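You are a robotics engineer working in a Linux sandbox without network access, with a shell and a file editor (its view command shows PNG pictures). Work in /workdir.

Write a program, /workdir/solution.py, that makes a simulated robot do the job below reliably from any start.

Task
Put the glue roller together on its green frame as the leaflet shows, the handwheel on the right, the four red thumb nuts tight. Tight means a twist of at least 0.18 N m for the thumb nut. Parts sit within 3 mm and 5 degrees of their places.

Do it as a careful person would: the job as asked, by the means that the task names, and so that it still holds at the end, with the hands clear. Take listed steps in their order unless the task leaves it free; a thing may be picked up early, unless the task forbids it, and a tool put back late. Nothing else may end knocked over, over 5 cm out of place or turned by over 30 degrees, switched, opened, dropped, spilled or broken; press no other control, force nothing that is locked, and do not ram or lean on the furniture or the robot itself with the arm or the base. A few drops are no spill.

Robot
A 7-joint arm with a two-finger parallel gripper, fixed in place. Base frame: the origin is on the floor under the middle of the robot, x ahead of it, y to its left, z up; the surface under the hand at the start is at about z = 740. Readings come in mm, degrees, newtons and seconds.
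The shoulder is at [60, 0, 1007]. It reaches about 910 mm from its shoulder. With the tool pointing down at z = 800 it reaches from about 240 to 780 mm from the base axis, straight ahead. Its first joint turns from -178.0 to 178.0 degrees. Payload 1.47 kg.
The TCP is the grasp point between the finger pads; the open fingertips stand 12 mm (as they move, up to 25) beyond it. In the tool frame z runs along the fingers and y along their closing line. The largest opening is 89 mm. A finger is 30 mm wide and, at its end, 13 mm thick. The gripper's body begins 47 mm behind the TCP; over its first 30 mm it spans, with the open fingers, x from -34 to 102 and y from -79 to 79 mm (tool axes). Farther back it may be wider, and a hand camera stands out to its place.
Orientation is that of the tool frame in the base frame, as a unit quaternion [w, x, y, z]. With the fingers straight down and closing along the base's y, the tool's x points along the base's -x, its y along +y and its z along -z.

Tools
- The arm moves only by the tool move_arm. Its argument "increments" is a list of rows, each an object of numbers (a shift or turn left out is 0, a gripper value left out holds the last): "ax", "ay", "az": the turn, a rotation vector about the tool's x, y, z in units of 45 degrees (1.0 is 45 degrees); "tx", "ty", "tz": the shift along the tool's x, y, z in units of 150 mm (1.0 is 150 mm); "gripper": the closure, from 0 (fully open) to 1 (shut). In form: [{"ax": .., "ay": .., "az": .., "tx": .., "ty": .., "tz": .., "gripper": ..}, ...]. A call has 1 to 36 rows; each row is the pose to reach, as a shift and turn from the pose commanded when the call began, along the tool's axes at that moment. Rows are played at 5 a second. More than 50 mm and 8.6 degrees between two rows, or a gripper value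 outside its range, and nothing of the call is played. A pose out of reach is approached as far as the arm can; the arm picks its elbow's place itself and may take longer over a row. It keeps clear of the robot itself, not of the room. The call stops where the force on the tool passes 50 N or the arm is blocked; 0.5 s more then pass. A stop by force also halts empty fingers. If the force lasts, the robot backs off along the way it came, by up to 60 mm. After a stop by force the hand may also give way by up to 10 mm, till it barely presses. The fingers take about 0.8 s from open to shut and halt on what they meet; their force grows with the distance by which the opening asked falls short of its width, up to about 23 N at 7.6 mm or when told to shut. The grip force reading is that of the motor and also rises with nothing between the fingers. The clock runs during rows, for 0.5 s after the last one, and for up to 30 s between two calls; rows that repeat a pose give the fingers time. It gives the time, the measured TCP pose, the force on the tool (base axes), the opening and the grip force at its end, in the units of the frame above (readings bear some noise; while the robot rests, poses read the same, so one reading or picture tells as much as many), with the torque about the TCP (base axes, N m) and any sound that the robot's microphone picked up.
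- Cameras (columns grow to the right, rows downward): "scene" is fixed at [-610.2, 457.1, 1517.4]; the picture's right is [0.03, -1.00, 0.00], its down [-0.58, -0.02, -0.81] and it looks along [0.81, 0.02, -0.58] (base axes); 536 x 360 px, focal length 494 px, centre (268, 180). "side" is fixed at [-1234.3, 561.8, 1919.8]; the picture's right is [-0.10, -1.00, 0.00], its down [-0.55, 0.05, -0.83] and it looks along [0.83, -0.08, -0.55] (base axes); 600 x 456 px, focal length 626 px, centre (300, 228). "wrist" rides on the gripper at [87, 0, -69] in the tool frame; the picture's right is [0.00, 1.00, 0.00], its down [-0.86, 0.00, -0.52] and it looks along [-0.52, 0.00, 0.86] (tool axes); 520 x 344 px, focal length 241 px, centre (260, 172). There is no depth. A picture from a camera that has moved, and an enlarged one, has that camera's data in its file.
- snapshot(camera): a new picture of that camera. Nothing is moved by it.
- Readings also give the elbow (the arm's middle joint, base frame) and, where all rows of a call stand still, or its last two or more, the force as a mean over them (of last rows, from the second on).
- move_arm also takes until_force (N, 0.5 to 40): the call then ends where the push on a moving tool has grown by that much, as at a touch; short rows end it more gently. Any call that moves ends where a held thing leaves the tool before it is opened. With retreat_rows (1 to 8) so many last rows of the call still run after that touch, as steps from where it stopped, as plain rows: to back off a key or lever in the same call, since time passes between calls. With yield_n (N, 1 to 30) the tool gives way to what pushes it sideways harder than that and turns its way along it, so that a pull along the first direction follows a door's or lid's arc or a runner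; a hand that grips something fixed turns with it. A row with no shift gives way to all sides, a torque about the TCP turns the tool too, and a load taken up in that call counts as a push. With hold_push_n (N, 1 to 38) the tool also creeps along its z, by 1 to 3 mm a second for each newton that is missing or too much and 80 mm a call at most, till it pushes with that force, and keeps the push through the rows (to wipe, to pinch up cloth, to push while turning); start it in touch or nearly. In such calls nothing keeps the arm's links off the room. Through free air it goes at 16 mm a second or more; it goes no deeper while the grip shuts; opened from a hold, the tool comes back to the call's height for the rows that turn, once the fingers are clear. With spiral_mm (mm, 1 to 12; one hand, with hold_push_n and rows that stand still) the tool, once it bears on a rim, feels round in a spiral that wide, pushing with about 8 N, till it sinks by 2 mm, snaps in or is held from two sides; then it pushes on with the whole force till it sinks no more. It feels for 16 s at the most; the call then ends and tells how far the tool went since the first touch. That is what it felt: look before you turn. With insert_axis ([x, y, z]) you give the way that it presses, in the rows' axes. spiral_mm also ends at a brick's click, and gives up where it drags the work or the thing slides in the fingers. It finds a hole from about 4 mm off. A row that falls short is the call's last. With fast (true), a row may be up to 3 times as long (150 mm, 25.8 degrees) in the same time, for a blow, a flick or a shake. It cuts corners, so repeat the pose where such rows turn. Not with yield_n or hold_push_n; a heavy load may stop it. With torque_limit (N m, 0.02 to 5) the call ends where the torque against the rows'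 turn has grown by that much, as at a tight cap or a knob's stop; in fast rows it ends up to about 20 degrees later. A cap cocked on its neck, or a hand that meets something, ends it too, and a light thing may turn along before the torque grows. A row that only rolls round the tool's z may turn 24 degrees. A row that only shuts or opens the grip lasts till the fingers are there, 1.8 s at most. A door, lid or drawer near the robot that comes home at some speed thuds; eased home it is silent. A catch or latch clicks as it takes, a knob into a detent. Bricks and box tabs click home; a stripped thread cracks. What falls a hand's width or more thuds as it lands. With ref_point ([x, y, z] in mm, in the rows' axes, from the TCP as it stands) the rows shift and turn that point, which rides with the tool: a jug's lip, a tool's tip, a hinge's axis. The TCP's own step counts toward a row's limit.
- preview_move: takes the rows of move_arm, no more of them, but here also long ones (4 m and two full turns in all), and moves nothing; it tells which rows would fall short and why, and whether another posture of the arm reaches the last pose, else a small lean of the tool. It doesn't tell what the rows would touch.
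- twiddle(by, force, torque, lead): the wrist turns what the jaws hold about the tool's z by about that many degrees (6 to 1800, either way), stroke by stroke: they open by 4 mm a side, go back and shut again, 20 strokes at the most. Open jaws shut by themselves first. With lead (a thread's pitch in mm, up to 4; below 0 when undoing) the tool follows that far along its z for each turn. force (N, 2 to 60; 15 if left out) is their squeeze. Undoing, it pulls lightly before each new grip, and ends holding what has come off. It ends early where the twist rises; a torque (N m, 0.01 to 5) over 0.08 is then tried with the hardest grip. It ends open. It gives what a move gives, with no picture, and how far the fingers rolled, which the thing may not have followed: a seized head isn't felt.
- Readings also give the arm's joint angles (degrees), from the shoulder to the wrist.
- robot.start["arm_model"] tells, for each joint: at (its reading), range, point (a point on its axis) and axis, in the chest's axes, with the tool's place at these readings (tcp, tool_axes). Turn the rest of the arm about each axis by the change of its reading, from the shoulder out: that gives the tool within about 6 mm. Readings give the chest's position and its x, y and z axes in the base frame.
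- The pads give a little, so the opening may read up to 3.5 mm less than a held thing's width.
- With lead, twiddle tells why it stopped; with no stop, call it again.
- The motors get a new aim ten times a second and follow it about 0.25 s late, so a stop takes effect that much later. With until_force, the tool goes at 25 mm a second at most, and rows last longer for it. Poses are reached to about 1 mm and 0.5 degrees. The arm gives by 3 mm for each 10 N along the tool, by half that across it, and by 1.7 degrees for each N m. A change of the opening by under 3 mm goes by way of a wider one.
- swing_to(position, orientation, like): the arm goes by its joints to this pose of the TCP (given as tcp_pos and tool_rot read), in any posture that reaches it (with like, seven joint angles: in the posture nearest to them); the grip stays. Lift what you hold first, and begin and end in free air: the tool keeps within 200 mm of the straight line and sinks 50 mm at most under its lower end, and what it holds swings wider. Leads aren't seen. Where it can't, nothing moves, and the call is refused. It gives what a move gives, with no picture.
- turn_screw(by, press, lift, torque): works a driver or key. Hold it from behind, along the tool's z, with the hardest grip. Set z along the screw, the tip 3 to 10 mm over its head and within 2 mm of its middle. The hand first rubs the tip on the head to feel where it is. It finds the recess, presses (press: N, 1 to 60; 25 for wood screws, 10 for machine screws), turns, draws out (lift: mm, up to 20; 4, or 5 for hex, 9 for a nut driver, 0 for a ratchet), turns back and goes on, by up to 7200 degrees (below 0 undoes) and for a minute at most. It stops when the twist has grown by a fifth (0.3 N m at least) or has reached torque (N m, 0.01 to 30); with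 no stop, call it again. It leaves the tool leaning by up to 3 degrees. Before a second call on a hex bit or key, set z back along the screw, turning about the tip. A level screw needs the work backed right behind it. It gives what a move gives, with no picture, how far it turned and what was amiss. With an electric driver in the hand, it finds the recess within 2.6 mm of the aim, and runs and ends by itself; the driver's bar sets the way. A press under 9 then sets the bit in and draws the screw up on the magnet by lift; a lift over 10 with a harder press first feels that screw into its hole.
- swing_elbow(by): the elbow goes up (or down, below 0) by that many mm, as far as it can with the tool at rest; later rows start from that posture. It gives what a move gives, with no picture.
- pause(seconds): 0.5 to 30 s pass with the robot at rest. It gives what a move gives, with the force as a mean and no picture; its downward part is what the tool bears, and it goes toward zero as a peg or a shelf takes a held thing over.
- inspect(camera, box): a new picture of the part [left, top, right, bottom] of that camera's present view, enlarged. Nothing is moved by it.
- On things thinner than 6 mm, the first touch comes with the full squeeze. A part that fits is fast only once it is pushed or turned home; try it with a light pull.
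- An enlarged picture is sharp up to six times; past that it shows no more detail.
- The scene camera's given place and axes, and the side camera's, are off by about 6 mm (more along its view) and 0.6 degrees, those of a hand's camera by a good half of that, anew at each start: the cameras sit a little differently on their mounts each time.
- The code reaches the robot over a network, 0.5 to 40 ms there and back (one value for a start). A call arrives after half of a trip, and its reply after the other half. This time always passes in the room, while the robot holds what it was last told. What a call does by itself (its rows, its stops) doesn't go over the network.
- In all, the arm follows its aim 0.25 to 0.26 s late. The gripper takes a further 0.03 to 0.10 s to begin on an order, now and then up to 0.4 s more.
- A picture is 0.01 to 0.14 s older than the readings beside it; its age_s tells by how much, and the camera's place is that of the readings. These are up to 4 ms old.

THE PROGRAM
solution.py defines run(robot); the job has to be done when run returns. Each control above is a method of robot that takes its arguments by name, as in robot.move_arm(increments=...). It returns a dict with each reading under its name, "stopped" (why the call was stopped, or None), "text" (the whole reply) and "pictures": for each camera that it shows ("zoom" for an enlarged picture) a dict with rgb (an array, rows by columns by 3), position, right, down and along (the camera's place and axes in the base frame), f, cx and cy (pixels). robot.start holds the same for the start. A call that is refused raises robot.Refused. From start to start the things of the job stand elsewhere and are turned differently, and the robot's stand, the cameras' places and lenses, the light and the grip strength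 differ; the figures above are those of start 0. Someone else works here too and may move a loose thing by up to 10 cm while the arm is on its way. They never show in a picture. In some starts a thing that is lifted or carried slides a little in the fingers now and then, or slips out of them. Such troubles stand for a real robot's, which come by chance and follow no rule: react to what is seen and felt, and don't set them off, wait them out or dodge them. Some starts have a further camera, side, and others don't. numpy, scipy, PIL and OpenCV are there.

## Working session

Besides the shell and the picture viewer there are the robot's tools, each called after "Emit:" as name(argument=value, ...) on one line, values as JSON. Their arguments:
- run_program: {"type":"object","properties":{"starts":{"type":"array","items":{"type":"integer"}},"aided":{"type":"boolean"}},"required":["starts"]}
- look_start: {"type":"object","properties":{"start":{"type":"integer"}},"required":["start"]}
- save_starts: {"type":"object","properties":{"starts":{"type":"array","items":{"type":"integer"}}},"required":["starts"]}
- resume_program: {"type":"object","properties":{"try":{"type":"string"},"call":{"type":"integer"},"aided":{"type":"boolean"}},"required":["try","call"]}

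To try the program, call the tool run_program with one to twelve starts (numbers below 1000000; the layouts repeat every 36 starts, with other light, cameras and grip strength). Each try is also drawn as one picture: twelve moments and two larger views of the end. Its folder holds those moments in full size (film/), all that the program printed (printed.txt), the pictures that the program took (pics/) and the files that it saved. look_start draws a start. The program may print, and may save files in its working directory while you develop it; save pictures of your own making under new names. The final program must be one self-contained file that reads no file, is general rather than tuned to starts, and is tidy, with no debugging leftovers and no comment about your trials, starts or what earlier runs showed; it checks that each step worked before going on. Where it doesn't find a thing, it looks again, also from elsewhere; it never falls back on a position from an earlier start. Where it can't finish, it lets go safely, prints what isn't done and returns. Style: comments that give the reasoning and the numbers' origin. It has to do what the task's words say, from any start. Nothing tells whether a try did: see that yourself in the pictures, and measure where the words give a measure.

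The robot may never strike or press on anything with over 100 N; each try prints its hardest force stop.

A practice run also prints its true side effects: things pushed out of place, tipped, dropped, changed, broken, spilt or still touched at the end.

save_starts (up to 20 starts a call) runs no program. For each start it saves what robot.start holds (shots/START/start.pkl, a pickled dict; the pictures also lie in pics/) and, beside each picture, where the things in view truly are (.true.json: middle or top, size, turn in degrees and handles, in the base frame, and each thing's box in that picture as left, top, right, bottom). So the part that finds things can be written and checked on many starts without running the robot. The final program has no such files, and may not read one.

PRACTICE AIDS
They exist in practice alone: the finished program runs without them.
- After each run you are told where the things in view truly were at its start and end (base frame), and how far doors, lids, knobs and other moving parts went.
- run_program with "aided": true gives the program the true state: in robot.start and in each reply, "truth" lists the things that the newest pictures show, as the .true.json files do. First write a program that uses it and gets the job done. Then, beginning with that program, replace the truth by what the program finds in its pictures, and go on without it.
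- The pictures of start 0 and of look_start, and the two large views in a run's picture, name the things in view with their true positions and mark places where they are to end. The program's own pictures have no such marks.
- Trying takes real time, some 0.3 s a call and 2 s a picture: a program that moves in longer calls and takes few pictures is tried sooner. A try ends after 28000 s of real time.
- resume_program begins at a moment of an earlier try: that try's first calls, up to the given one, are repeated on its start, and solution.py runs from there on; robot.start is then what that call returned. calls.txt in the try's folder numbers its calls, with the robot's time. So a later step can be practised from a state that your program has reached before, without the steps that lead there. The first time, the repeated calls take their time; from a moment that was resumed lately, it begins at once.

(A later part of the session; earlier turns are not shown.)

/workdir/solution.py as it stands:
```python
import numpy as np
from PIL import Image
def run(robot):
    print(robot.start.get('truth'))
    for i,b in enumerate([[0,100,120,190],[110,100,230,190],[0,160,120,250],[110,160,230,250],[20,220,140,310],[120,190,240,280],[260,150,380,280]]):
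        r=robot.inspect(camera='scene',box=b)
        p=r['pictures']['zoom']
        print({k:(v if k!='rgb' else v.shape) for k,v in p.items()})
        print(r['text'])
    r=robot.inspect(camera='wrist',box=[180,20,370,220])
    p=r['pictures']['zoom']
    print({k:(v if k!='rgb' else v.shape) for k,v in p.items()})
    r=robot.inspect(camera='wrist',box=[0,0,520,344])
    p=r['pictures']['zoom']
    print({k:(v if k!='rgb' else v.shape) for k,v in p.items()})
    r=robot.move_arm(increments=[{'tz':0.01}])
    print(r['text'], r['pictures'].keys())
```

```bash
cd /workdir; ls -R runs/003_start0; head -c 6000 runs/003_start0/printed.txt; cat runs/003_start0/calls.txt; python3 - <<'E'
from PIL import Image
import glob
fs=sorted(glob.glob('runs/003_start0/pics/*zoom*.png'))
print(fs)
W=Image.new('RGB',(536*3,360*3))
for i,f in enumerate(fs[:9]): W.paste(Image.open(f),((i%3)*536,(i//3)*360))
W.save('pics/m.png')
E
```

```text
runs/003_start0:
calls.txt
film
film.png
pics
printed.txt
solution.py

runs/003_start0/film:
00_0s.png
01_0s.png
02_0s.png
03_0s.png
04_0s.png
05_0s.png
06_1s.png
07_1s.png
08_1s.png
09_1s.png
10_1s.png
11_1s.png

runs/003_start0/pics:
000_scene.json
000_scene.png
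000_side.json
000_side.png
000_wrist.json
000_wrist.png
001_zoom.json
001_zoom.png
002_zoom.json
002_zoom.png
003_zoom.json
003_zoom.png
004_zoom.json
004_zoom.png
005_zoom.json
005_zoom.png
006_zoom.json
006_zoom.png
007_zoom.json
007_zoom.png
008_zoom.json
008_zoom.png
009_zoom.json
009_zoom.png
[{'name': 'steel glue roller', 'centre': [29.0, 507.0, 778.0], 'size': [226.0, 52.0, 52.0], 'yaw': -45.0, 'tilt': 9, 'foot_top_z': [748.0, 808.0]}, {'name': 'rubber roller', 'centre': [82.0, 577.0, 778.0], 'size': [202.0, 44.0, 44.0], 'yaw': -45.0, 'tilt': 9, 'foot_top_z': [753.0, 803.0]}, {'name': 'glue trough', 'centre': [189.0, 584.0, 754.0], 'size': [136.0, 58.0, 28.0], 'yaw': -51.0, 'tilt': 0, 'foot_top_z': [740.0, 768.0]}, {'name': 'feed table', 'centre': [654.0, 66.0, 755.0], 'size': [132.0, 54.0, 20.0], 'yaw': -40.0, 'tilt': 8, 'foot_top_z': [740.0, 769.0]}, {'name': 'orange wiper bar', 'centre': [361.0, 460.0, 765.0], 'size': [156.0, 6.0, 34.0], 'yaw': -45.0, 'tilt': 0, 'foot_top_z': [748.0, 782.0]}, {'name': 'brass bearing block', 'centre': [397.0, 254.0, 750.0], 'size': [20.0, 34.0, 20.0], 'yaw': -127.0, 'tilt': 0, 'foot_top_z': [740.0, 760.0]}, {'name': 'white spacer block', 'centre': [477.0, 148.0, 777.0], 'size': [20.0, 34.0, 74.0], 'yaw': 28.0, 'tilt': 0, 'foot_top_z': [740.0, 814.0]}, {'name': 'black bearing block', 'centre': [611.0, 305.0, 751.0], 'size': [20.0, 34.0, 22.0], 'yaw': 149.0, 'tilt': 0, 'foot_top_z': [740.0, 762.0]}, {'name': 'bridge bar', 'centre': [583.0, 208.0, 761.0], 'size': [20.0, 94.0, 9.0], 'yaw': -45.0, 'tilt': 0, 'foot_top_z': [757.0, 766.0]}, {'name': 'brass bearing block', 'centre': [540.0, 363.0, 750.0], 'size': [20.0, 34.0, 20.0], 'yaw': -11.0, 'tilt': 0, 'foot_top_z': [740.0, 760.0]}, {'name': 'white spacer block', 'centre': [342.0,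 190.0, 777.0], 'size': [20.0, 34.0, 74.0], 'yaw': -61.0, 'tilt': 0, 'foot_top_z': [740.0, 814.0]}, {'name': 'black bearing block', 'centre': [301.0, 462.0, 751.0], 'size': [20.0, 34.0, 22.0], 'yaw': 77.0, 'tilt': 0, 'foot_top_z': [740.0, 762.0]}, {'name': 'bridge bar', 'centre': [619.0, 173.0, 761.0], 'size': [20.0, 94.0, 9.0], 'yaw': -45.0, 'tilt': 0, 'foot_top_z': [757.0, 766.0]}, {'name': 'thumb nut', 'centre': [475.0, 306.0, 748.0], 'size': [27.0, 27.0, 17.0], 'yaw': 75.0, 'tilt': 0, 'foot_top_z': [740.0, 757.0]}, {'name': 'thumb nut', 'centre': [416.0, 167.0, 748.0], 'size': [27.0, 27.0, 17.0], 'yaw': -60.0, 'tilt': 0, 'foot_top_z': [740.0, 757.0]}, {'name': 'thumb nut', 'centre': [471.0, 395.0, 748.0], 'size': [27.0, 27.0, 17.0], 'yaw': -159.0, 'tilt': 0, 'foot_top_z': [740.0, 757.0]}]
{'position': array([-610.2,  457.1, 1517.4]), 'right': array([ 0.0293, -0.9996,  0.    ]), 'down': array([-0.5819, -0.0171, -0.8131]), 'along': array([ 0.8128,  0.0238, -0.5821]), 'f': 1978.2, 'cx': 1072.0, 'cy': 320.0, 'age_s': 0.017, 'rgb': (360, 536, 3)}
4.00 times; it has an f, cx and cy of its own
{'position': array([-610.2,  457.1, 1517.4]), 'right': array([ 0.0293, -0.9996,  0.    ]), 'down': array([-0.5819, -0.0171, -0.8131]), 'along': array([ 0.8128,  0.0238, -0.5821]), 'f': 1978.2, 'cx': 660.0, 'cy': 320.0, 'age_s': 0.027, 'rgb': (360, 536, 3)}
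4.00 times; it has an f, cx and cy of its own
{'position': array([-610.2,  457.1, 1517.4]), 'right': array([ 0.0293, -0.9996,  0.    ]), 'down': array([-0.5819, -0.0171, -0.8131]), 'along': array([ 0.8128,  0.0238, -0.5821]), 'f': 1978.2, 'cx': 1072.0, 'cy': 80.0, 'age_s': 0.014, 'rgb': (360, 536, 3)}
4.00 times; it has an f, cx and cy of its own
{'position': array([-610.2,  457.1, 1517.4]), 'right': array([ 0.0293, -0.9996,  0.    ]), 'down': array([-0.5819, -0.0171, -0.8131]), 'along': array([ 0.8128,  0.0238, -0.5821]), 'f': 1978.2, 'cx': 660.0, 'cy': 80.0, 'age_s': 0.024, 'rgb': (360, 536, 3)}
4.00 times; it has an f, cx and cy of its own
{'position': array([-610.2,  457.1, 1517.4]), 'right': array([ 0.0293, -0.9996,  0.    ]), 'down': array([-0.5819, -0.0171, -0.8131]), 'along': array([ 0.8128,  0.0238, -0.5821]), 'f': 1978.2, 'cx': 1020.0, 'cy': -160.0, 'age_s': 0.034, 'rgb': (360, 536, 3)}
4.00 times; it has an f, cx and cy of its own
{'position': array([-610.2,  457.1, 1517.4]), 'right': array([ 0.0293, -0.9996,  0.    ]), 'down': array([-0.5819, -0.0171, -0.8131]), 'along': array([ 0.8128,  0.0238, -0.5821]), 'f': 1978.2, 'cx': 620.0, 'cy': -40.0, 'age_s': 0.044, 'rgb': (360, 536, 3)}
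4.00 times; it has an f, cx and cy of its own
{'position': array([-610.2,  457.1, 1517.4]), 'right': array([ 0.0293, -0.9996,  0.    ]), 'down': array([-0.5819, -0.0171, -0.8131]), 'along': array([ 0.8128,  0.0238, -0.5821]), 'f': 1369.5, 'cx': 124.0, 'cy': 83.1, 'age_s': 0.021, 'rgb': (360, 536, 3)}
2.77 times; it has an f, cx and cy of its own
{'position': array([ 127.9,  346.2, 1152.2]), 'right': array([-8.0e-04,  1.0e+00, -1.5e-03]), 'down': array([0.8554, 0.0015, 0.5181]), 'along': array([ 0.5181, -0.0009, -0.8554]), 'f': 414.7, 'cx': 234.2, 'cy': 261.4, 'age_s': 0.019, 'rgb': (344, 520, 3)}
{'position': array([ 127.9,  346.2, 1152.2]), 'right': array([-8.0e-04,  1.0e+00, -1.4e-03]), 'down': array([0.8554, 0.0015, 0.5181]), 'along': array([ 0.5181, -0.0009, -0.8554]), 'f': 241.1, 'cx': 260.0, 'cy': 172.0, 'age_s': 0.029, 'rgb': (344, 520, 3)}
time: 0.8
tcp_pos: [214.9, 346.0, 1082.3]
tool_rot: [0.0, 0.0, 1.0, 0.0]
contact_force: [-0.6, 0.1, -0.1]
wrist_torque: [-0.01, 0.0, -0.03]
finger_gap: 88.8
gripper_force: 0.1
joint angles: [65.6, -19.2, 0.3, 117.4, 0.1, 81.9, -114.2]
elbow: [39.6, -42.3, 1300.4]
joints allow a turn about the tool's z of: [310.0, -60.0]
chest position: [0.1, -0.1, 1007.0]
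chest axes: [[1.0, 0.0, 0.0], [0.0, 1.0, 0.0], [0.0, 0.0, 1.0]] dict_keys([])
1 0.0 s inspect
2 0.0 s inspect
3 0.1 s inspect
4 0.1 s inspect
5 0.1 s inspect
6 0.1 s inspect
7 0.1 s inspect
8 0.1 s inspect
9 0.1 s inspect
10 0.8 s move_arm
['runs/003_start0/pics/001_zoom.png', 'runs/003_start0/pics/002_zoom.png', 'runs/003_start0/pics/003_zoom.png', 'runs/003_start0/pics/004_zoom.png', 'runs/003_start0/pics/005_zoom.png', 'runs/003_start0/pics/006_zoom.png', 'runs/003_start0/pics/007_zoom.png', 'runs/003_start0/pics/008_zoom.png', 'runs/003_start0/pics/009_zoom.png']
```

View /workdir/pics/m.png

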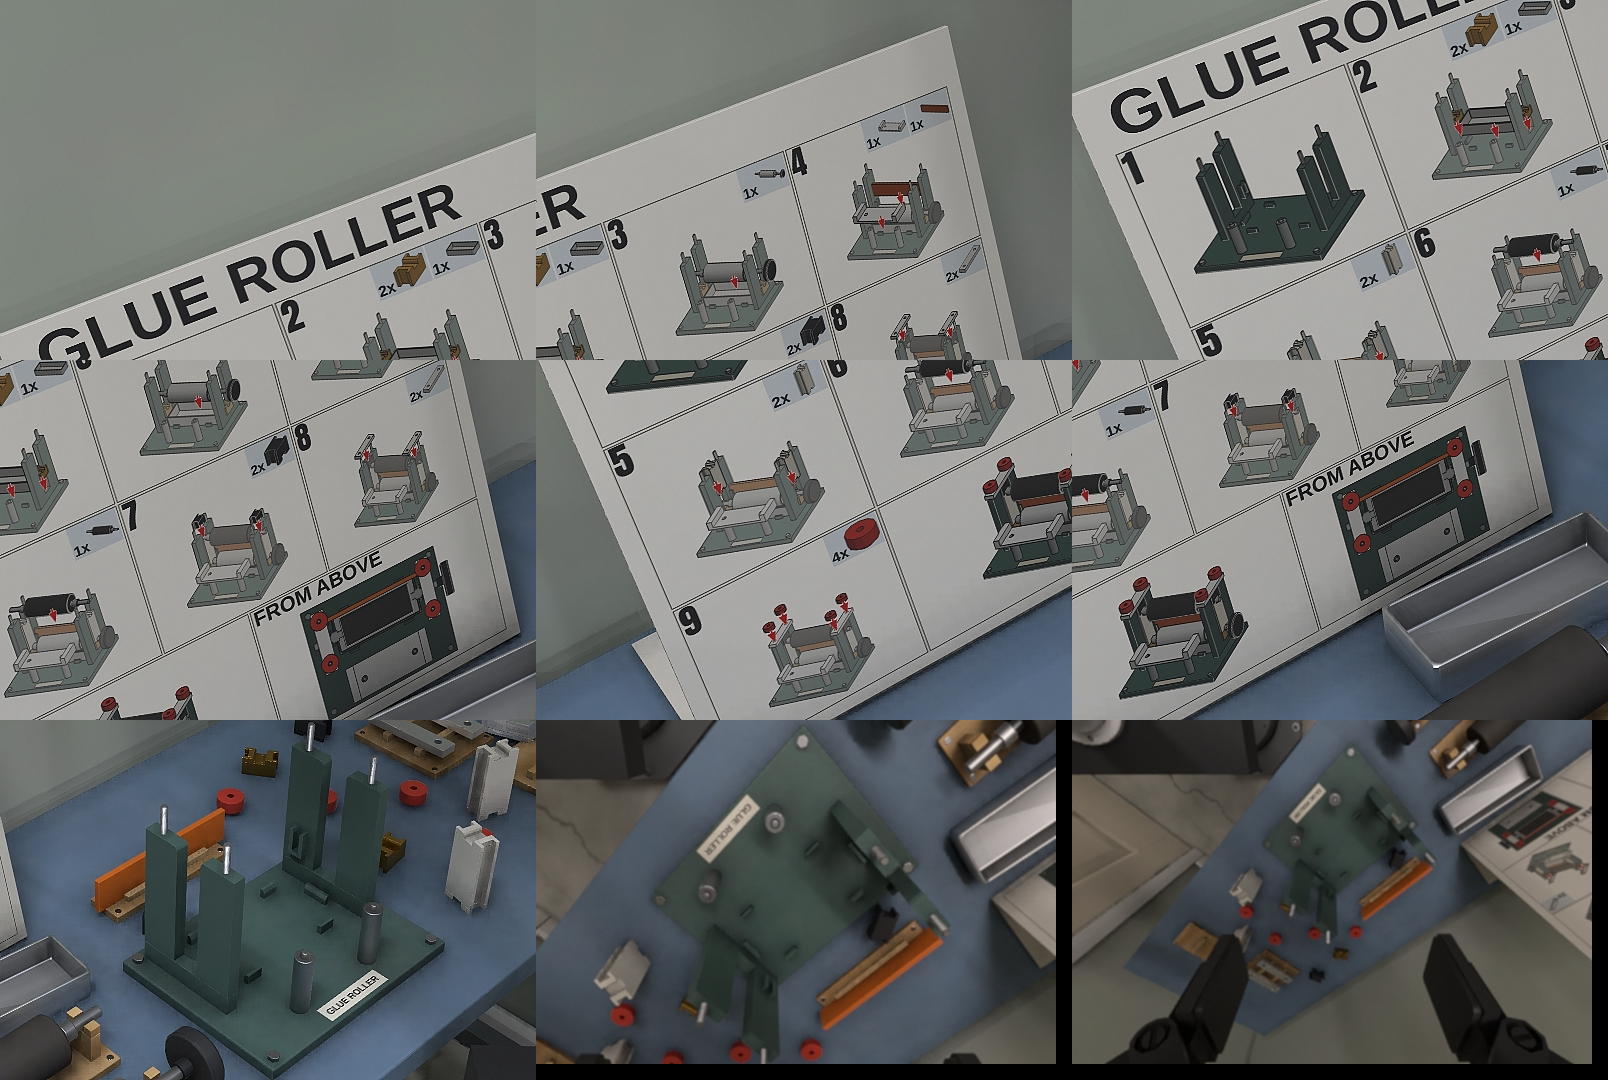

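View /workdir/runs/003_start0/film.png

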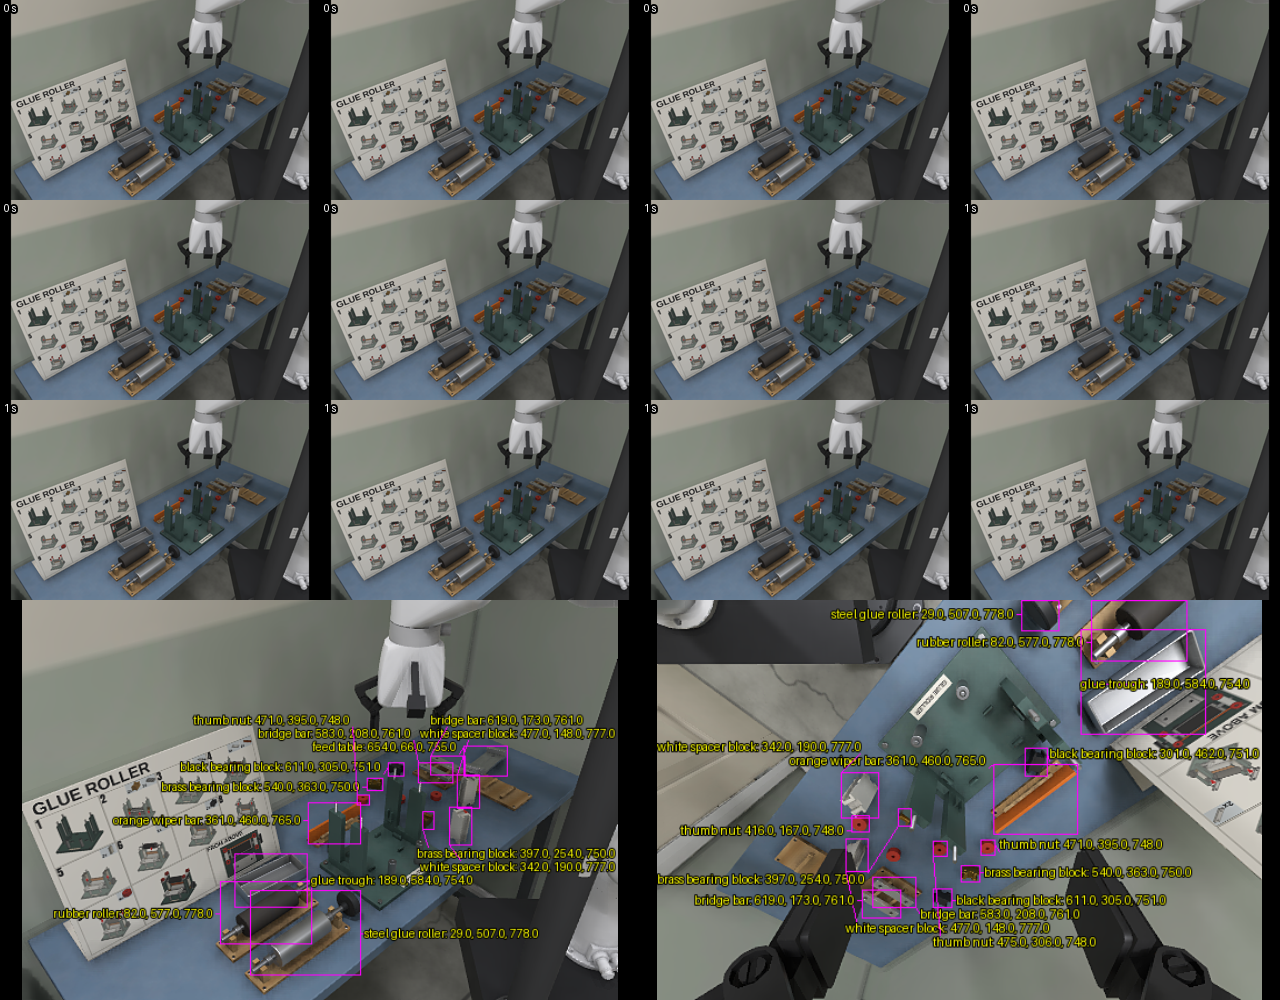

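```bash
cd /workdir; cat > /tmp/b.py <<'E'
import pickle, json, numpy as np, glob
import matplotlib
E
python3 /tmp/b.py; cat > /tmp/b.py <<'E'
import pickle, json, numpy as np, glob
from PIL import Image, ImageDraw
allT={}
for i in range(36):
    T={}
    for f in glob.glob(f'shots/{i}/pics/*.true.json'):
        for t in json.load(open(f))['things']:
            T[(t['name'],tuple(t['centre']))]=t
    T=list(T.values()); allT[i]=T
    s=pickle.load(open(f'shots/{i}/start.pkl','rb'))
    w=[t for t in T if t['name']=='orange wiper bar'][0]
    a=np.radians(w['yaw']); R=np.array([[np.cos(a),np.sin(a)],[-np.sin(a),np.cos(a)]])
    o=np.array(w['centre'][:2])
    f=lambda t:(np.round(R@(np.array(t['centre'][:2])-o)).astype(int).tolist(), int(t['centre'][2]), round((t['yaw']-w['yaw']+180)%360-180), t['tilt'])
    g=lambda n:[f(t) for t in T if t['name']==n]
    print(i,len(T),w['centre'],w['yaw'],'base',np.round(R@(-o)),'st',g('steel glue roller'),'tr',g('glue trough'),'ft',g('feed table'),'br',g('bridge bar')[:1], list(s['pictures'])[2:], s['elbow'][2], s['chest position'][2])
pickle.dump(allT,open('/tmp/allT.pkl','wb'))
im=Image.new('RGB',(1300,600),'white'); d=ImageDraw.Draw(im)
col={'thumb nut':'red','brass bearing block':'gold','black bearing block':'black','white spacer block':'cyan','feed table':'gray','glue trough':'blue','bridge bar':'green','orange wiper bar':'orange','steel glue roller':'purple','rubber roller':'brown'}
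for i,T in allT.items():
    w=[t for t in T if t['name']=='orange wiper bar'][0]
    a=np.radians(w['yaw']); R=np.array([[np.cos(a),np.sin(a)],[-np.sin(a),np.cos(a)]])
    o=np.array(w['centre'][:2])
    for t in T:
        p=R@(np.array(t['centre'][:2])-o); b=np.radians(t['yaw']-w['yaw']); Q=np.array([[np.cos(b),-np.sin(b)],[np.sin(b),np.cos(b)]])
        c=[p+Q@(np.array(t['size'][:2])*np.array(s)/2) for s in [(1,1),(1,-1),(-1,-1),(-1,1),(1,1)]]
        d.line([(550+q[0],200-q[1]) for q in c],fill=col[t['name']])
        if t['tilt'] and 'roller' not in t['name'] and 'feed' not in t['name']: print(i,t)
im.save('pics/m.png')
E
python3 /tmp/b.py
```

```text
0 16 [361.0, 460.0, 765.0] -45.0 base [  70. -581.] st [([-268, -202], 778, 0, 9)] tr [([-209, -34], 754, -6, 0)] ft [([486, -71], 755, 5, 8)] br [([335, -21], 761, 0, 0)] ['side'] 1300.4 1007.0
1 16 [396.0, 424.0, 765.0] -45.0 base [  20. -580.] st [([-268, -200], 778, 0, 9)] tr [([-228, -33], 754, 9, 0)] ft [([461, -33], 750, -82, 0)] br [([335, -20], 761, 0, 0)] ['side'] 1297.4 1007.0
2 16 [730.0, 120.0, 765.0] -90.0 base [ 120. -730.] st [([-268, -201], 778, 0, 9)] tr [([-204, -31], 754, 2, 0)] ft [([465, -18], 750, 73, 0)] br [([335, -20], 761, 0, 0)] ['side'] 1305.0 1007.1
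3 16 [325.0, 566.0, 765.0] -45.0 base [ 170. -630.] st [([-267, -201], 778, 0, 9)] tr [([-221, -40], 754, 3, 0)] ft [([398, -213], 763, 10, 12)] br [([335, -20], 761, 0, 0)] ['side'] 1252.2 1007.0
4 16 [467.0, 495.0, 765.0] -45.0 base [  20. -680.] st [([-269, -201], 778, 0, 9)] tr [([-242, -25], 754, -8, 0)] ft [([387, -202], 766, 75, 12)] br [([334, -21], 761, 0, 0)] ['side'] 1300.1 1007.1
5 16 [431.0, 530.0, 765.0] -45.0 base [  70. -680.] st [([-268, -200], 778, 0, 9)] tr [([-209, -36], 754, 0, 0)] ft [([400, -164], 767, 90, 0)] br [([335, -20], 761, 0, 0)] ['side'] 1298.9 1007.0
6 16 [580.0, 170.0, 765.0] -90.0 base [ 170. -580.] st [([-268, -201], 778, 0, 9)] tr [([-206, -34], 754, 4, 0)] ft [([166, -2], 766, 133, 16)] br [([335, -20], 761, 0, 0)] ['side'] 1305.2 1007.0
7 16 [467.0, 495.0, 765.0] -45.0 base [  20. -680.] st [([-269, -201], 778, 0, 9)] tr [([-262, -16], 754, 5, 0)] ft [([495, -109], 750, -85, 0)] br [([334, -21], 761, 0, 0)] ['side'] 1306.2 1006.9
8 16 [580.0, 170.0, 765.0] -90.0 base [ 170. -580.] st [([-268, -201], 778, 0, 9)] tr [([-231, -35], 754, 3, 0)] ft [([233, 18], 758, 57, 19)] br [([335, -20], 761, 0, 0)] ['side'] 1303.0 1007.1
9 16 [396.0, 495.0, 765.0] -45.0 base [  70. -630.] st [([-268, -200], 778, 0, 9)] tr [([-291, -32], 754, 7, 0)] ft [([474, -194], 760, 13, 9)] br [([335, -20], 761, 0, 0)] ['side'] 1290.8 1007.0
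10 16 [325.0, 495.0, 765.0] -45.0 base [ 120. -580.] st [([-268, -200], 778, 0, 9)] tr [([-221, -37], 754, -6, 0)] ft [([245, -197], 750, -33, 0)] br [([335, -20], 761, 0, 0)] ['side'] 1305.8 1007.0
11 16 [467.0, 566.0, 765.0] -45.0 base [  70. -730.] st [([-268, -202], 778, 0, 9)] tr [([-368, -30], 754, 179, 0)] ft [([476, -135], 760, -158, 9)] br [([334, -21], 761, 0, 0)] ['side'] 1219.5 1006.9
12 16 [325.0, 566.0, 765.0] -45.0 base [ 170. -630.] st [([-267, -201], 778, 0, 9)] tr [([-226, -42], 754, 0, 0)] ft [([441, -74], 759, -88, 8)] br [([335, -20], 761, 0, 0)] ['side'] 1244.6 1007.0
13 16 [467.0, 424.0, 765.0] -45.0 base [ -30. -630.] st [([-269, -201], 778, 0, 9)] tr [([-270, -28], 754, 0, 0)] ft [([387, -196], 767, -154, 12)] br [([334, -21], 761, 0, 0)] ['side'] 1297.1 1006.9
14 16 [396.0, 495.0, 765.0] -45.0 base [  70. -630.] st [([-268, -200], 778, 0, 9)] tr [([-248, -37], 754, -1, 0)] ft [([343, -156], 761, -58, 9)] br [([335, -20], 761, 0, 0)] ['side'] 1301.1 1007.0
15 16 [396.0, 566.0, 765.0] -45.0 base [ 120. -680.] st [([-267, -201], 778, 0, 9)] tr [([-244, -33], 754, 6, 0)] ft [([216, 97], 750, -174, 0)] br [([335, -20], 761, 0, 0)] ['side'] 1296.6 1007.1
16 16 [530.0, 420.0, 765.0] -90.0 base [ 420. -530.] st [([-268, -201], 778, 0, 9)] tr [([-228, -40], 754, 1, 0)] ft [([395, -250], 756, -175, 10)] br [([335, -20], 761, 0, 0)] ['side'] 1299.7 1007.0
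17 16 [325.0, 566.0, 765.0] -45.0 base [ 170. -630.] st [([-267, -201], 778, 0, 9)] tr [([-229, -38], 754, 1, 0)] ft [([472, 21], 750, -119, 0)] br [([335, -20], 761, 0, 0)] ['side'] 1300.3 1007.0
18 16 [580.0, -30.0, 765.0] -90.0 base [ -30. -580.] st [([-268, -201], 778, 0, 9)] tr [([-216, -39], 754, -3, 0)] ft [([429, -143], 767, -32, 0)] br [([335, -20], 761, 0, 0)] ['side'] 1297.2 1007.0
19 15 [730.0, -30.0, 765.0] -90.0 base [ -30. -730.] st [([-268, -201], 778, 0, 9)] tr [([-237, -29], 754, 0, 0)] ft [([259, -109], 767, 112, 0)] br [([335, -20], 761, 0, 0)] ['side'] 1297.8 1006.9
20 16 [325.0, 495.0, 765.0] -45.0 base [ 120. -580.] st [([-268, -200], 778, 0, 9)] tr [([-247, -35], 754, -3, 0)] ft [([160, -240], 758, 165, 7)] br [([335, -20], 761, 0, 0)] ['side'] 1234.6 1007.0
21 16 [431.0, 389.0, 765.0] -45.0 base [ -30. -580.] st [([-267, -201], 778, 0, 9)] tr [([-203, -21], 754, 0, 0)] ft [([465, -214], 760, 9, 12)] br [([335, -20], 761, 0, 0)] ['side'] 1296.5 1007.0
22 16 [580.0, -30.0, 765.0] -90.0 base [ -30. -580.] st [([-268, -201], 778, 0, 9)] tr [([-257, -32], 754, -6, 0)] ft [([237, -147], 750, 177, 0)] br [([335, -20], 761, 0, 0)] ['side'] 1303.2 1007.3
23 16 [467.0, 424.0, 765.0] -45.0 base [ -30. -630.] st [([-269, -201], 778, 0, 9)] tr [([-168, -28], 754, 7, 0)] ft [([479, -175], 760, 30, 9)] br [([334, -21], 761, 0, 0)] ['side'] 1305.4 1007.0
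24 16 [361.0, 460.0, 765.0] -45.0 base [  70. -581.] st [([-268, -202], 778, 0, 9)] tr [([-268, -12], 754, -1, 0)] ft [([468, -165], 760, -166, 9)] br [([335, -21], 761, 0, 0)] ['side'] 1244.6 1006.9
25 16 [672.0, -290.0, 765.0] -135.0 base [ 270. -680.] st [([-268, -202], 778, 0, 9)] tr [([-247, -38], 754, 3, 0)] ft [([473, -168], 755, -110, 6)] br [([334, -21], 761, 0, 0)] ['side'] 1264.0 1007.0
26 16 [467.0, 566.0, 765.0] -45.0 base [  70. -730.] st [([-268, -202], 778, 0, 9)] tr [([11, 81], 754, -34, 0)] ft [([427, -198], 767, 93, 12)] br [([334, -21], 761, 0, 0)] ['side'] 1296.0 1006.8
27 16 [361.0, 530.0, 765.0] -45.0 base [ 120. -630.] st [([-269, -201], 778, 0, 9)] tr [([-240, -38], 754, 2, 0)] ft [([319, 91], 750, -156, 0)] br [([334, -21], 761, 0, 0)] ['side'] 1302.4 1007.1
28 16 [361.0, 530.0, 765.0] -45.0 base [ 120. -630.] st [([-269, -201], 778, 0, 9)] tr [([-272, -33], 754, -9, 0)] ft [([474, -194], 755, -117, 5)] br [([334, -21], 761, 0, 0)] ['side'] 1294.2 1007.0
29 16 [361.0, 530.0, 765.0] -45.0 base [ 120. -630.] st [([-269, -201], 778, 0, 9)] tr [([-235, -34], 754, 2, 0)] ft [([211, 66], 758, -28, 19)] br [([334, -21], 761, 0, 0)] ['side'] 1277.4 1006.9
30 16 [325.0, 566.0, 765.0] -45.0 base [ 170. -630.] st [([-267, -201], 778, 0, 9)] tr [([-221, -39], 754, 0, 0)] ft [([167, -113], 757, 12, 5)] br [([335, -20], 761, 0, 0)] ['side'] 1303.6 1007.1
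31 16 [502.0, 530.0, 765.0] -45.0 base [  20. -730.] st [([-268, -200], 778, 0, 9)] tr [([-247, -37], 754, 4, 0)] ft [([492, -154], 759, -1, 8)] br [([335, -20], 761, 0, 0)] ['side'] 1302.3 1007.0
32 16 [467.0, 424.0, 765.0] -45.0 base [ -30. -630.] st [([-269, -201], 778, 0, 9)] tr [([-247, -35], 754, 0, 0)] ft [([227, -37], 759, 164, 20)] br [([334, -21], 761, 0, 0)] ['side'] 1287.3 1007.1
33 16 [672.0, -219.0, 765.0] -135.0 base [ 320. -630.] st [([-268, -202], 778, 0, 9)] tr [([-277, -35], 754, 3, 0)] ft [([482, -215], 759, -2, 8)] br [([335, -20], 761, 0, 0)] ['side'] 1261.5 1006.8
34 16 [361.0, 460.0, 765.0] -45.0 base [  70. -581.] st [([-268, -202], 778, 0, 9)] tr [([-217, -28], 754, -6, 0)] ft [([365, -147], 766, -161, 14)] br [([334, -21], 761, 0, 0)] ['side'] 1305.7 1007.2
35 16 [361.0, 601.0, 765.0] -45.0 base [ 170. -680.] st [([-269, -201], 778, 0, 9)] tr [([-261, -37], 754, 4, 0)] ft [([472, -73], 755, 71, 6)] br [([334, -21], 761, 0, 0)] ['side'] 1283.3 1007.0
6 {'name': 'thumb nut', 'centre': [575.0, 37.0, 750.0], 'size': [27.0, 27.0, 17.0], 'yaw': 18.0, 'tilt': 16, 'foot_top_z': [737.0, 764.0], 'box': [284, 158, 293, 164]}
8 {'name': 'thumb nut', 'centre': [557.0, -77.0, 750.0], 'size': [27.0, 27.0, 17.0], 'yaw': 19.0, 'tilt': 20, 'foot_top_z': [736.0, 765.0]}Traceback (most recent call last):
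  File "/tmp/b.py", line 2, in <module>
    import matplotlib
ModuleNotFoundError: No module named 'matplotlib'
```

View /workdir/pics/m.png

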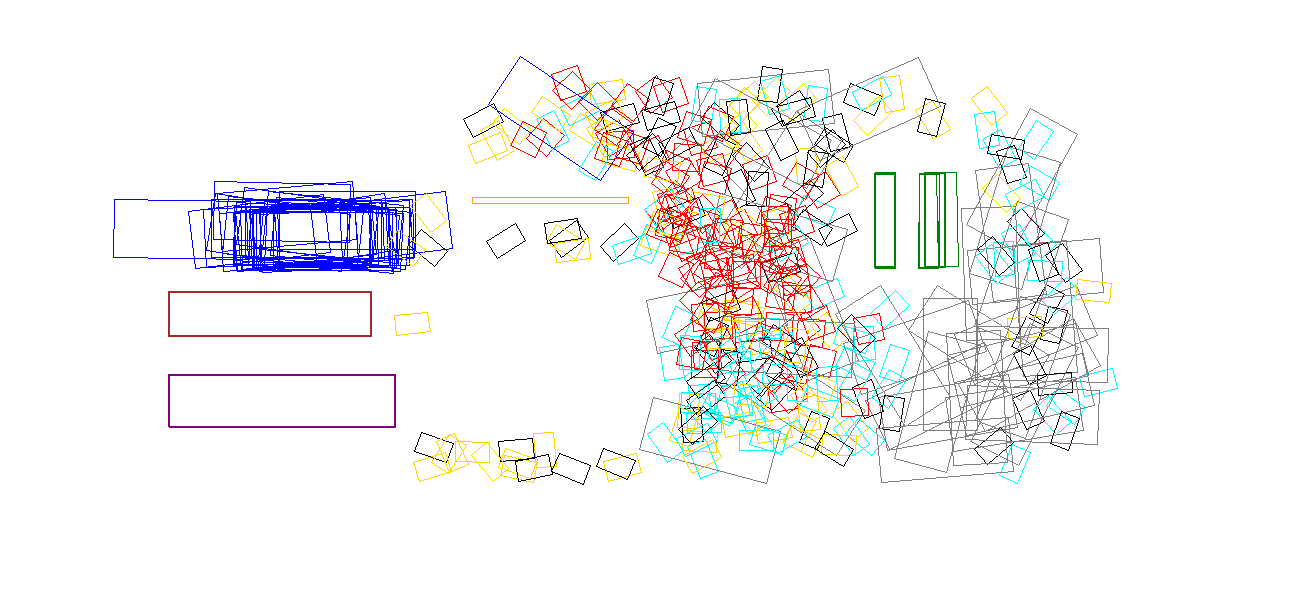

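```bash
mkdir -p /workdir/dev; cd /workdir; cat > dev/explib.py <<'E'
import numpy as np, pickle, time, os
from scipy.spatial.transform import Rotation as Rot
from PIL import Image
def qR(q): return Rot.from_quat([q[1],q[2],q[3],q[0]]).as_matrix()
def Rq(R):
    q=Rot.from_matrix(R).as_quat(); return [float(q[3]),float(q[0]),float(q[1]),float(q[2])]
def Rz(d): return Rot.from_euler('z',d,degrees=True).as_matrix()
def Ry(d): return Rot.from_euler('y',d,degrees=True).as_matrix()
def Rx(d): return Rot.from_euler('x',d,degrees=True).as_matrix()
DOWN=np.diag([-1.,1,-1])
CAMP=np.array([87.,0,-69])
class A:
    def __init__(s,robot):
        s.r=robot; s.last=robot.start; s.p=np.array(s.last['tcp_pos']); s.R=qR(s.last['tool_rot']); s.g=0; s.shots=[]
    def go(s,p,R=None,g=None,step=45,ast=8,hold=0,**kw):
        R=s.R if R is None else R; p=np.array(p,float)
        if g is not None: s.g=g
        while True:
            d=s.R.T@(p-s.p); w=Rot.from_matrix(s.R.T@R).as_rotvec(degrees=True)
            n=max(1,int(np.ceil(max(np.linalg.norm(d)/step,np.linalg.norm(w)/ast))))
            m=min(n,36-hold); rows=[]
            for i in list(range(1,m+1))+[m]*hold:
                f=i/n; rows.append(dict(tx=d[0]*f/150,ty=d[1]*f/150,tz=d[2]*f/150,ax=w[0]*f/45,ay=w[1]*f/45,az=w[2]*f/45,gripper=s.g))
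            s.last=s.r.move_arm(increments=rows,**kw)
            f=m/n; s.p=s.p+s.R@d*f; s.R=s.R@Rot.from_rotvec(w*f,degrees=True).as_matrix()
            if s.last['stopped']:
                print('stopped',s.last['stopped']); s.p=np.array(s.last['tcp_pos']); s.R=qR(s.last['tool_rot']); break
            if m==n: break
        e=np.array(s.last['tcp_pos'])-p; er=Rot.from_matrix(R.T@qR(s.last['tool_rot'])).as_rotvec(degrees=True)
        print('go',np.round(p,1),'err',np.round(e,1),np.round(er,2),s.last['joint angles'],s.last['contact_force'],s.last['finger_gap'])
        return s.last
    def look(s,target,yaw,elev,dist):
        # yaw: horizontal viewing direction; elev: degrees below horizontal
        R=Rz(yaw)@Ry(elev-58.8)@DOWN
        al=R@np.array([-.518,0,.855])
        p=np.array(target)-al*dist-R@CAMP
        return s.go(p,R)
    def shot(s,name,zoom=1,at=None,cam='wrist'):
        if zoom==1: r=s.r.snapshot(camera=cam); p=r['pictures'][cam]
        else:
            u,v=at or (260,172); r=s.r.inspect(camera=cam,box=[u-260/zoom,v-172/zoom,u+260/zoom,v+172/zoom]); p=r['pictures']['zoom']
        p=dict(p); p['name']=name; p['tcp']=s.last['tcp_pos']; p['rot']=s.last['tool_rot']; p['truth']=r.get('truth'); p['gap']=s.last['finger_gap']; s.shots.append(p)
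        pickle.dump(s.shots,open('shots.pkl','wb'))
        return p
E
cat > dev/e1.py <<'E'
def run(robot):
    print(os.getcwd())
    a=A(robot)
    w=[t for t in robot.start['truth'] if t['name']=='orange wiper bar'][0]
    B=Rz(w['yaw']); o=np.array([w['centre'][0],w['centre'][1],740.]); Y=w['yaw']
    W=lambda x,y,z:o+B@np.array([x,y,z])
    t=time.time()
    a.go(a.p+[0,0,0])
    # leaflet
    a.look(W(-300,60,150),Y+90,35,380); a.shot('leaf')
    for v in (90,172,254):
        for u in (150,260,370): a.shot('leaf',4,(u,v))
    a.look(W(0,-140,50),Y+90,58.8,380); a.shot('fr',1); a.shot('fr',2)
    a.look(W(0,-140,50),Y+90,90,380); a.shot('fr',1); a.shot('fr',2)
    a.look(W(0,-140,50),Y+140,50,380); a.shot('fr',2)
    a.look(W(0,-140,50),Y+180,45,380); a.shot('fr',2)
    a.look(W(0,-140,50),Y+90,58.8,380)
    a.look(W(0,-140,50),Y+40,50,380); a.shot('fr',2)
    a.look(W(0,-140,50),Y+0,45,380); a.shot('fr',2)
    print(time.time()-t)
E
cat dev/explib.py dev/e1.py > solution.py
```

```text
(no output)
```

Emit:
run_program(starts=[4], aided=true)

```text
start 4: the program ran to its end; ended at 18 s after 27 calls; force stops 0; side effects: none; picture: runs/004_start4/film.png
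truly, at the start (base frame, mm): steel glue roller middle [135.0, 543.0, 778.0], turned -45.0 degrees; rubber roller middle [188.0, 612.0, 778.0], turned -45.0 degrees; glue trough middle [278.0, 648.0, 754.0], turned -53.0 degrees; feed table middle [598.0, 78.0, 766.0], turned 30.0 degrees; orange wiper bar middle [467.0, 495.0, 765.0], turned -45.0 degrees; brass bearing block middle [216.0, 387.0, 750.0], turned 102.0 degrees; white spacer block middle [686.0, -16.0, 777.0], turned -168.0 degrees; black bearing block middle [486.0, 416.0, 751.0], turned 88.0 degrees; bridge bar middle [689.0, 244.0, 761.0], turned -45.0 degrees; brass bearing block middle [523.0, 127.0, 750.0], turned -8.0 degrees; white spacer block middle [647.0, 299.0, 777.0], turned 23.0 degrees; black bearing block middle [494.0, 218.0, 751.0], turned 94.0 degrees; bridge bar middle [725.0, 208.0, 761.0], turned -45.0 degrees; thumb nut middle [468.0, 274.0, 748.0], turned 48.0 degrees; thumb nut middle [523.0, 312.0, 748.0], turned 49.0 degrees; thumb nut middle [553.0, 405.0, 748.0], turned 153.0 degrees
truly, at the end (base frame, mm): steel glue roller middle [135.0, 543.0, 778.0], turned -45.0 degrees; rubber roller middle [188.0, 612.0, 778.0], turned -45.0 degrees; glue trough middle [278.0, 648.0, 754.0], turned -53.0 degrees; feed table middle [598.0, 78.0, 766.0], turned 30.0 degrees; orange wiper bar middle [467.0, 495.0, 765.0], turned -45.0 degrees; brass bearing block middle [216.0, 387.0, 750.0], turned 102.0 degrees; white spacer block middle [686.0, -16.0, 777.0], turned -168.0 degrees; black bearing block middle [486.0, 416.0, 751.0], turned 88.0 degrees; bridge bar middle [689.0, 244.0, 761.0], turned -45.0 degrees; brass bearing block middle [523.0, 127.0, 750.0], turned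 -8.0 degrees; white spacer block middle [647.0, 299.0, 777.0], turned 23.0 degrees; black bearing block middle [494.0, 218.0, 751.0], turned 94.0 degrees; bridge bar middle [725.0, 208.0, 761.0], turned -45.0 degrees; thumb nut middle [468.0, 274.0, 748.0], turned 48.0 degrees; thumb nut middle [523.0, 312.0, 748.0], turned 49.0 degrees; thumb nut middle [553.0, 405.0, 748.0], turned 153.0 degrees
/workdir/runs/004_start4
go [ 237.4  342.7 1084.9] err [-0.1  0.1  0. ] [0. 0. 0.] [62.2, -17.8, 0.4, 115.7, 0.1, 82.1, -117.5] [-0.3, -1.0, -0.3] 89.0
go [ 153.2  605.5 1079.8] err [-0.2  3.   1.4] [ 0.09 -0.17  0.14] [72.8, 13.0, 15.8, 89.2, -22.4, 61.9, -129.3] [-0.1, -0.4, 0.0] 89.0
go [ 290.3  318.3 1045.9] err [-2.2  4.5 -1. ] [-0.11 -0.04  0.08] [58.6, -16.3, -3.4, 120.8, -0.9, 75.5, -169.3] [-0.4, 0.0, 0.4] 89.0
go [ 395.3  423.3 1065.8] err [-13.6 -13.6  -2.3] [ 0.01 -4.03 -0.  ] [52.2, 44.7, -4.8, 34.8, 5.9, 127.8, -174.6] [0.5, 0.0, -1.3] 89.0
go [ 380.9  248.9 1026.1] err [ -9.5 -12.  -10.6] [ 3.07 -3.5   0.12] [-13.5, 114.9, 151.3, 125.6, -83.4, 141.4, -175.3] [-1.4, 0.6, 0.4] 89.0
go [ 486.6  277.4 1012.3] err [-115.6  -37.7    1.5] [11.27  3.27 37.95] [-5.4, 117.7, 157.3, 124.7, -87.1, 148.6, -175.4] [0.6, 0.4, -0.4] 89.0
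go [ 290.3  318.3 1045.9] err [-48.4  76.3  -8.9] [ 3.52 -2.09 39.71] [3.4, 80.1, 126.3, 106.8, -69.4, 124.1, -66.7] [-0.1, 0.2, -0.8] 89.0
go [ 220.9  408.9 1026.1] err [ 28.  100.5 -14. ] [ 6.91 -4.04 38.95] [24.4, 68.0, 106.9, 80.8, -76.3, 120.4, -26.3] [-0.3, 0.3, -0.5] 89.0
go [ 249.4  514.6 1012.3] err [ 75.8  47.7 -10.1] [ 6.29 -2.82 33.32] [58.6, 66.2, 84.7, 20.5, -85.8, 124.1, -24.8] [0.0, 0.0, 0.2] 89.0
9.757297277450562
```

```bash
cd /workdir; ls runs runs/*start4
```

```text
runs:
003_start0
004_start4

runs/004_start4:
calls.txt
film
film.png
pics
printed.txt
shots.pkl
solution.py
```

```bash
cd /workdir; cat > dev/mont.py <<'E'
import sys,pickle,numpy as np
from PIL import Image, ImageDraw
def mont(ims,cols,out='/workdir/pics/m.png',scale=1,labels=None):
    ims=[Image.fromarray(np.asarray(i).astype('uint8')) if not isinstance(i,Image.Image) else i for i in ims]
    ims=[i.resize((int(i.width*scale),int(i.height*scale)),Image.LANCZOS) if scale!=1 else i.copy() for i in ims]
    w=max(i.width for i in ims); h=max(i.height for i in ims)
    W=Image.new('RGB',(w*cols,h*((len(ims)+cols-1)//cols)))
    for k,i in enumerate(ims):
        if labels: ImageDraw.Draw(i).text((3,3),str(labels[k]),fill='yellow')
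        W.paste(i,((k%cols)*w,(k//cols)*h))
    W.save(out)
if __name__=='__main__':
    S=pickle.load(open(sys.argv[1]+'/shots.pkl','rb'))
    idx=eval(sys.argv[2]); mont([S[i]['rgb'] for i in idx],int(sys.argv[3]),scale=float(sys.argv[4]) if len(sys.argv)>4 else 1,labels=list(idx))
E
python3 - <<'E'
import sys; sys.path.insert(0,'dev')
from mont import *
S=pickle.load(open('runs/004_start4/shots.pkl','rb'))
mont([S[i]['rgb'][::-1,::-1] for i in range(9,0,-1)],3)
E
```

```text
(no output)
```

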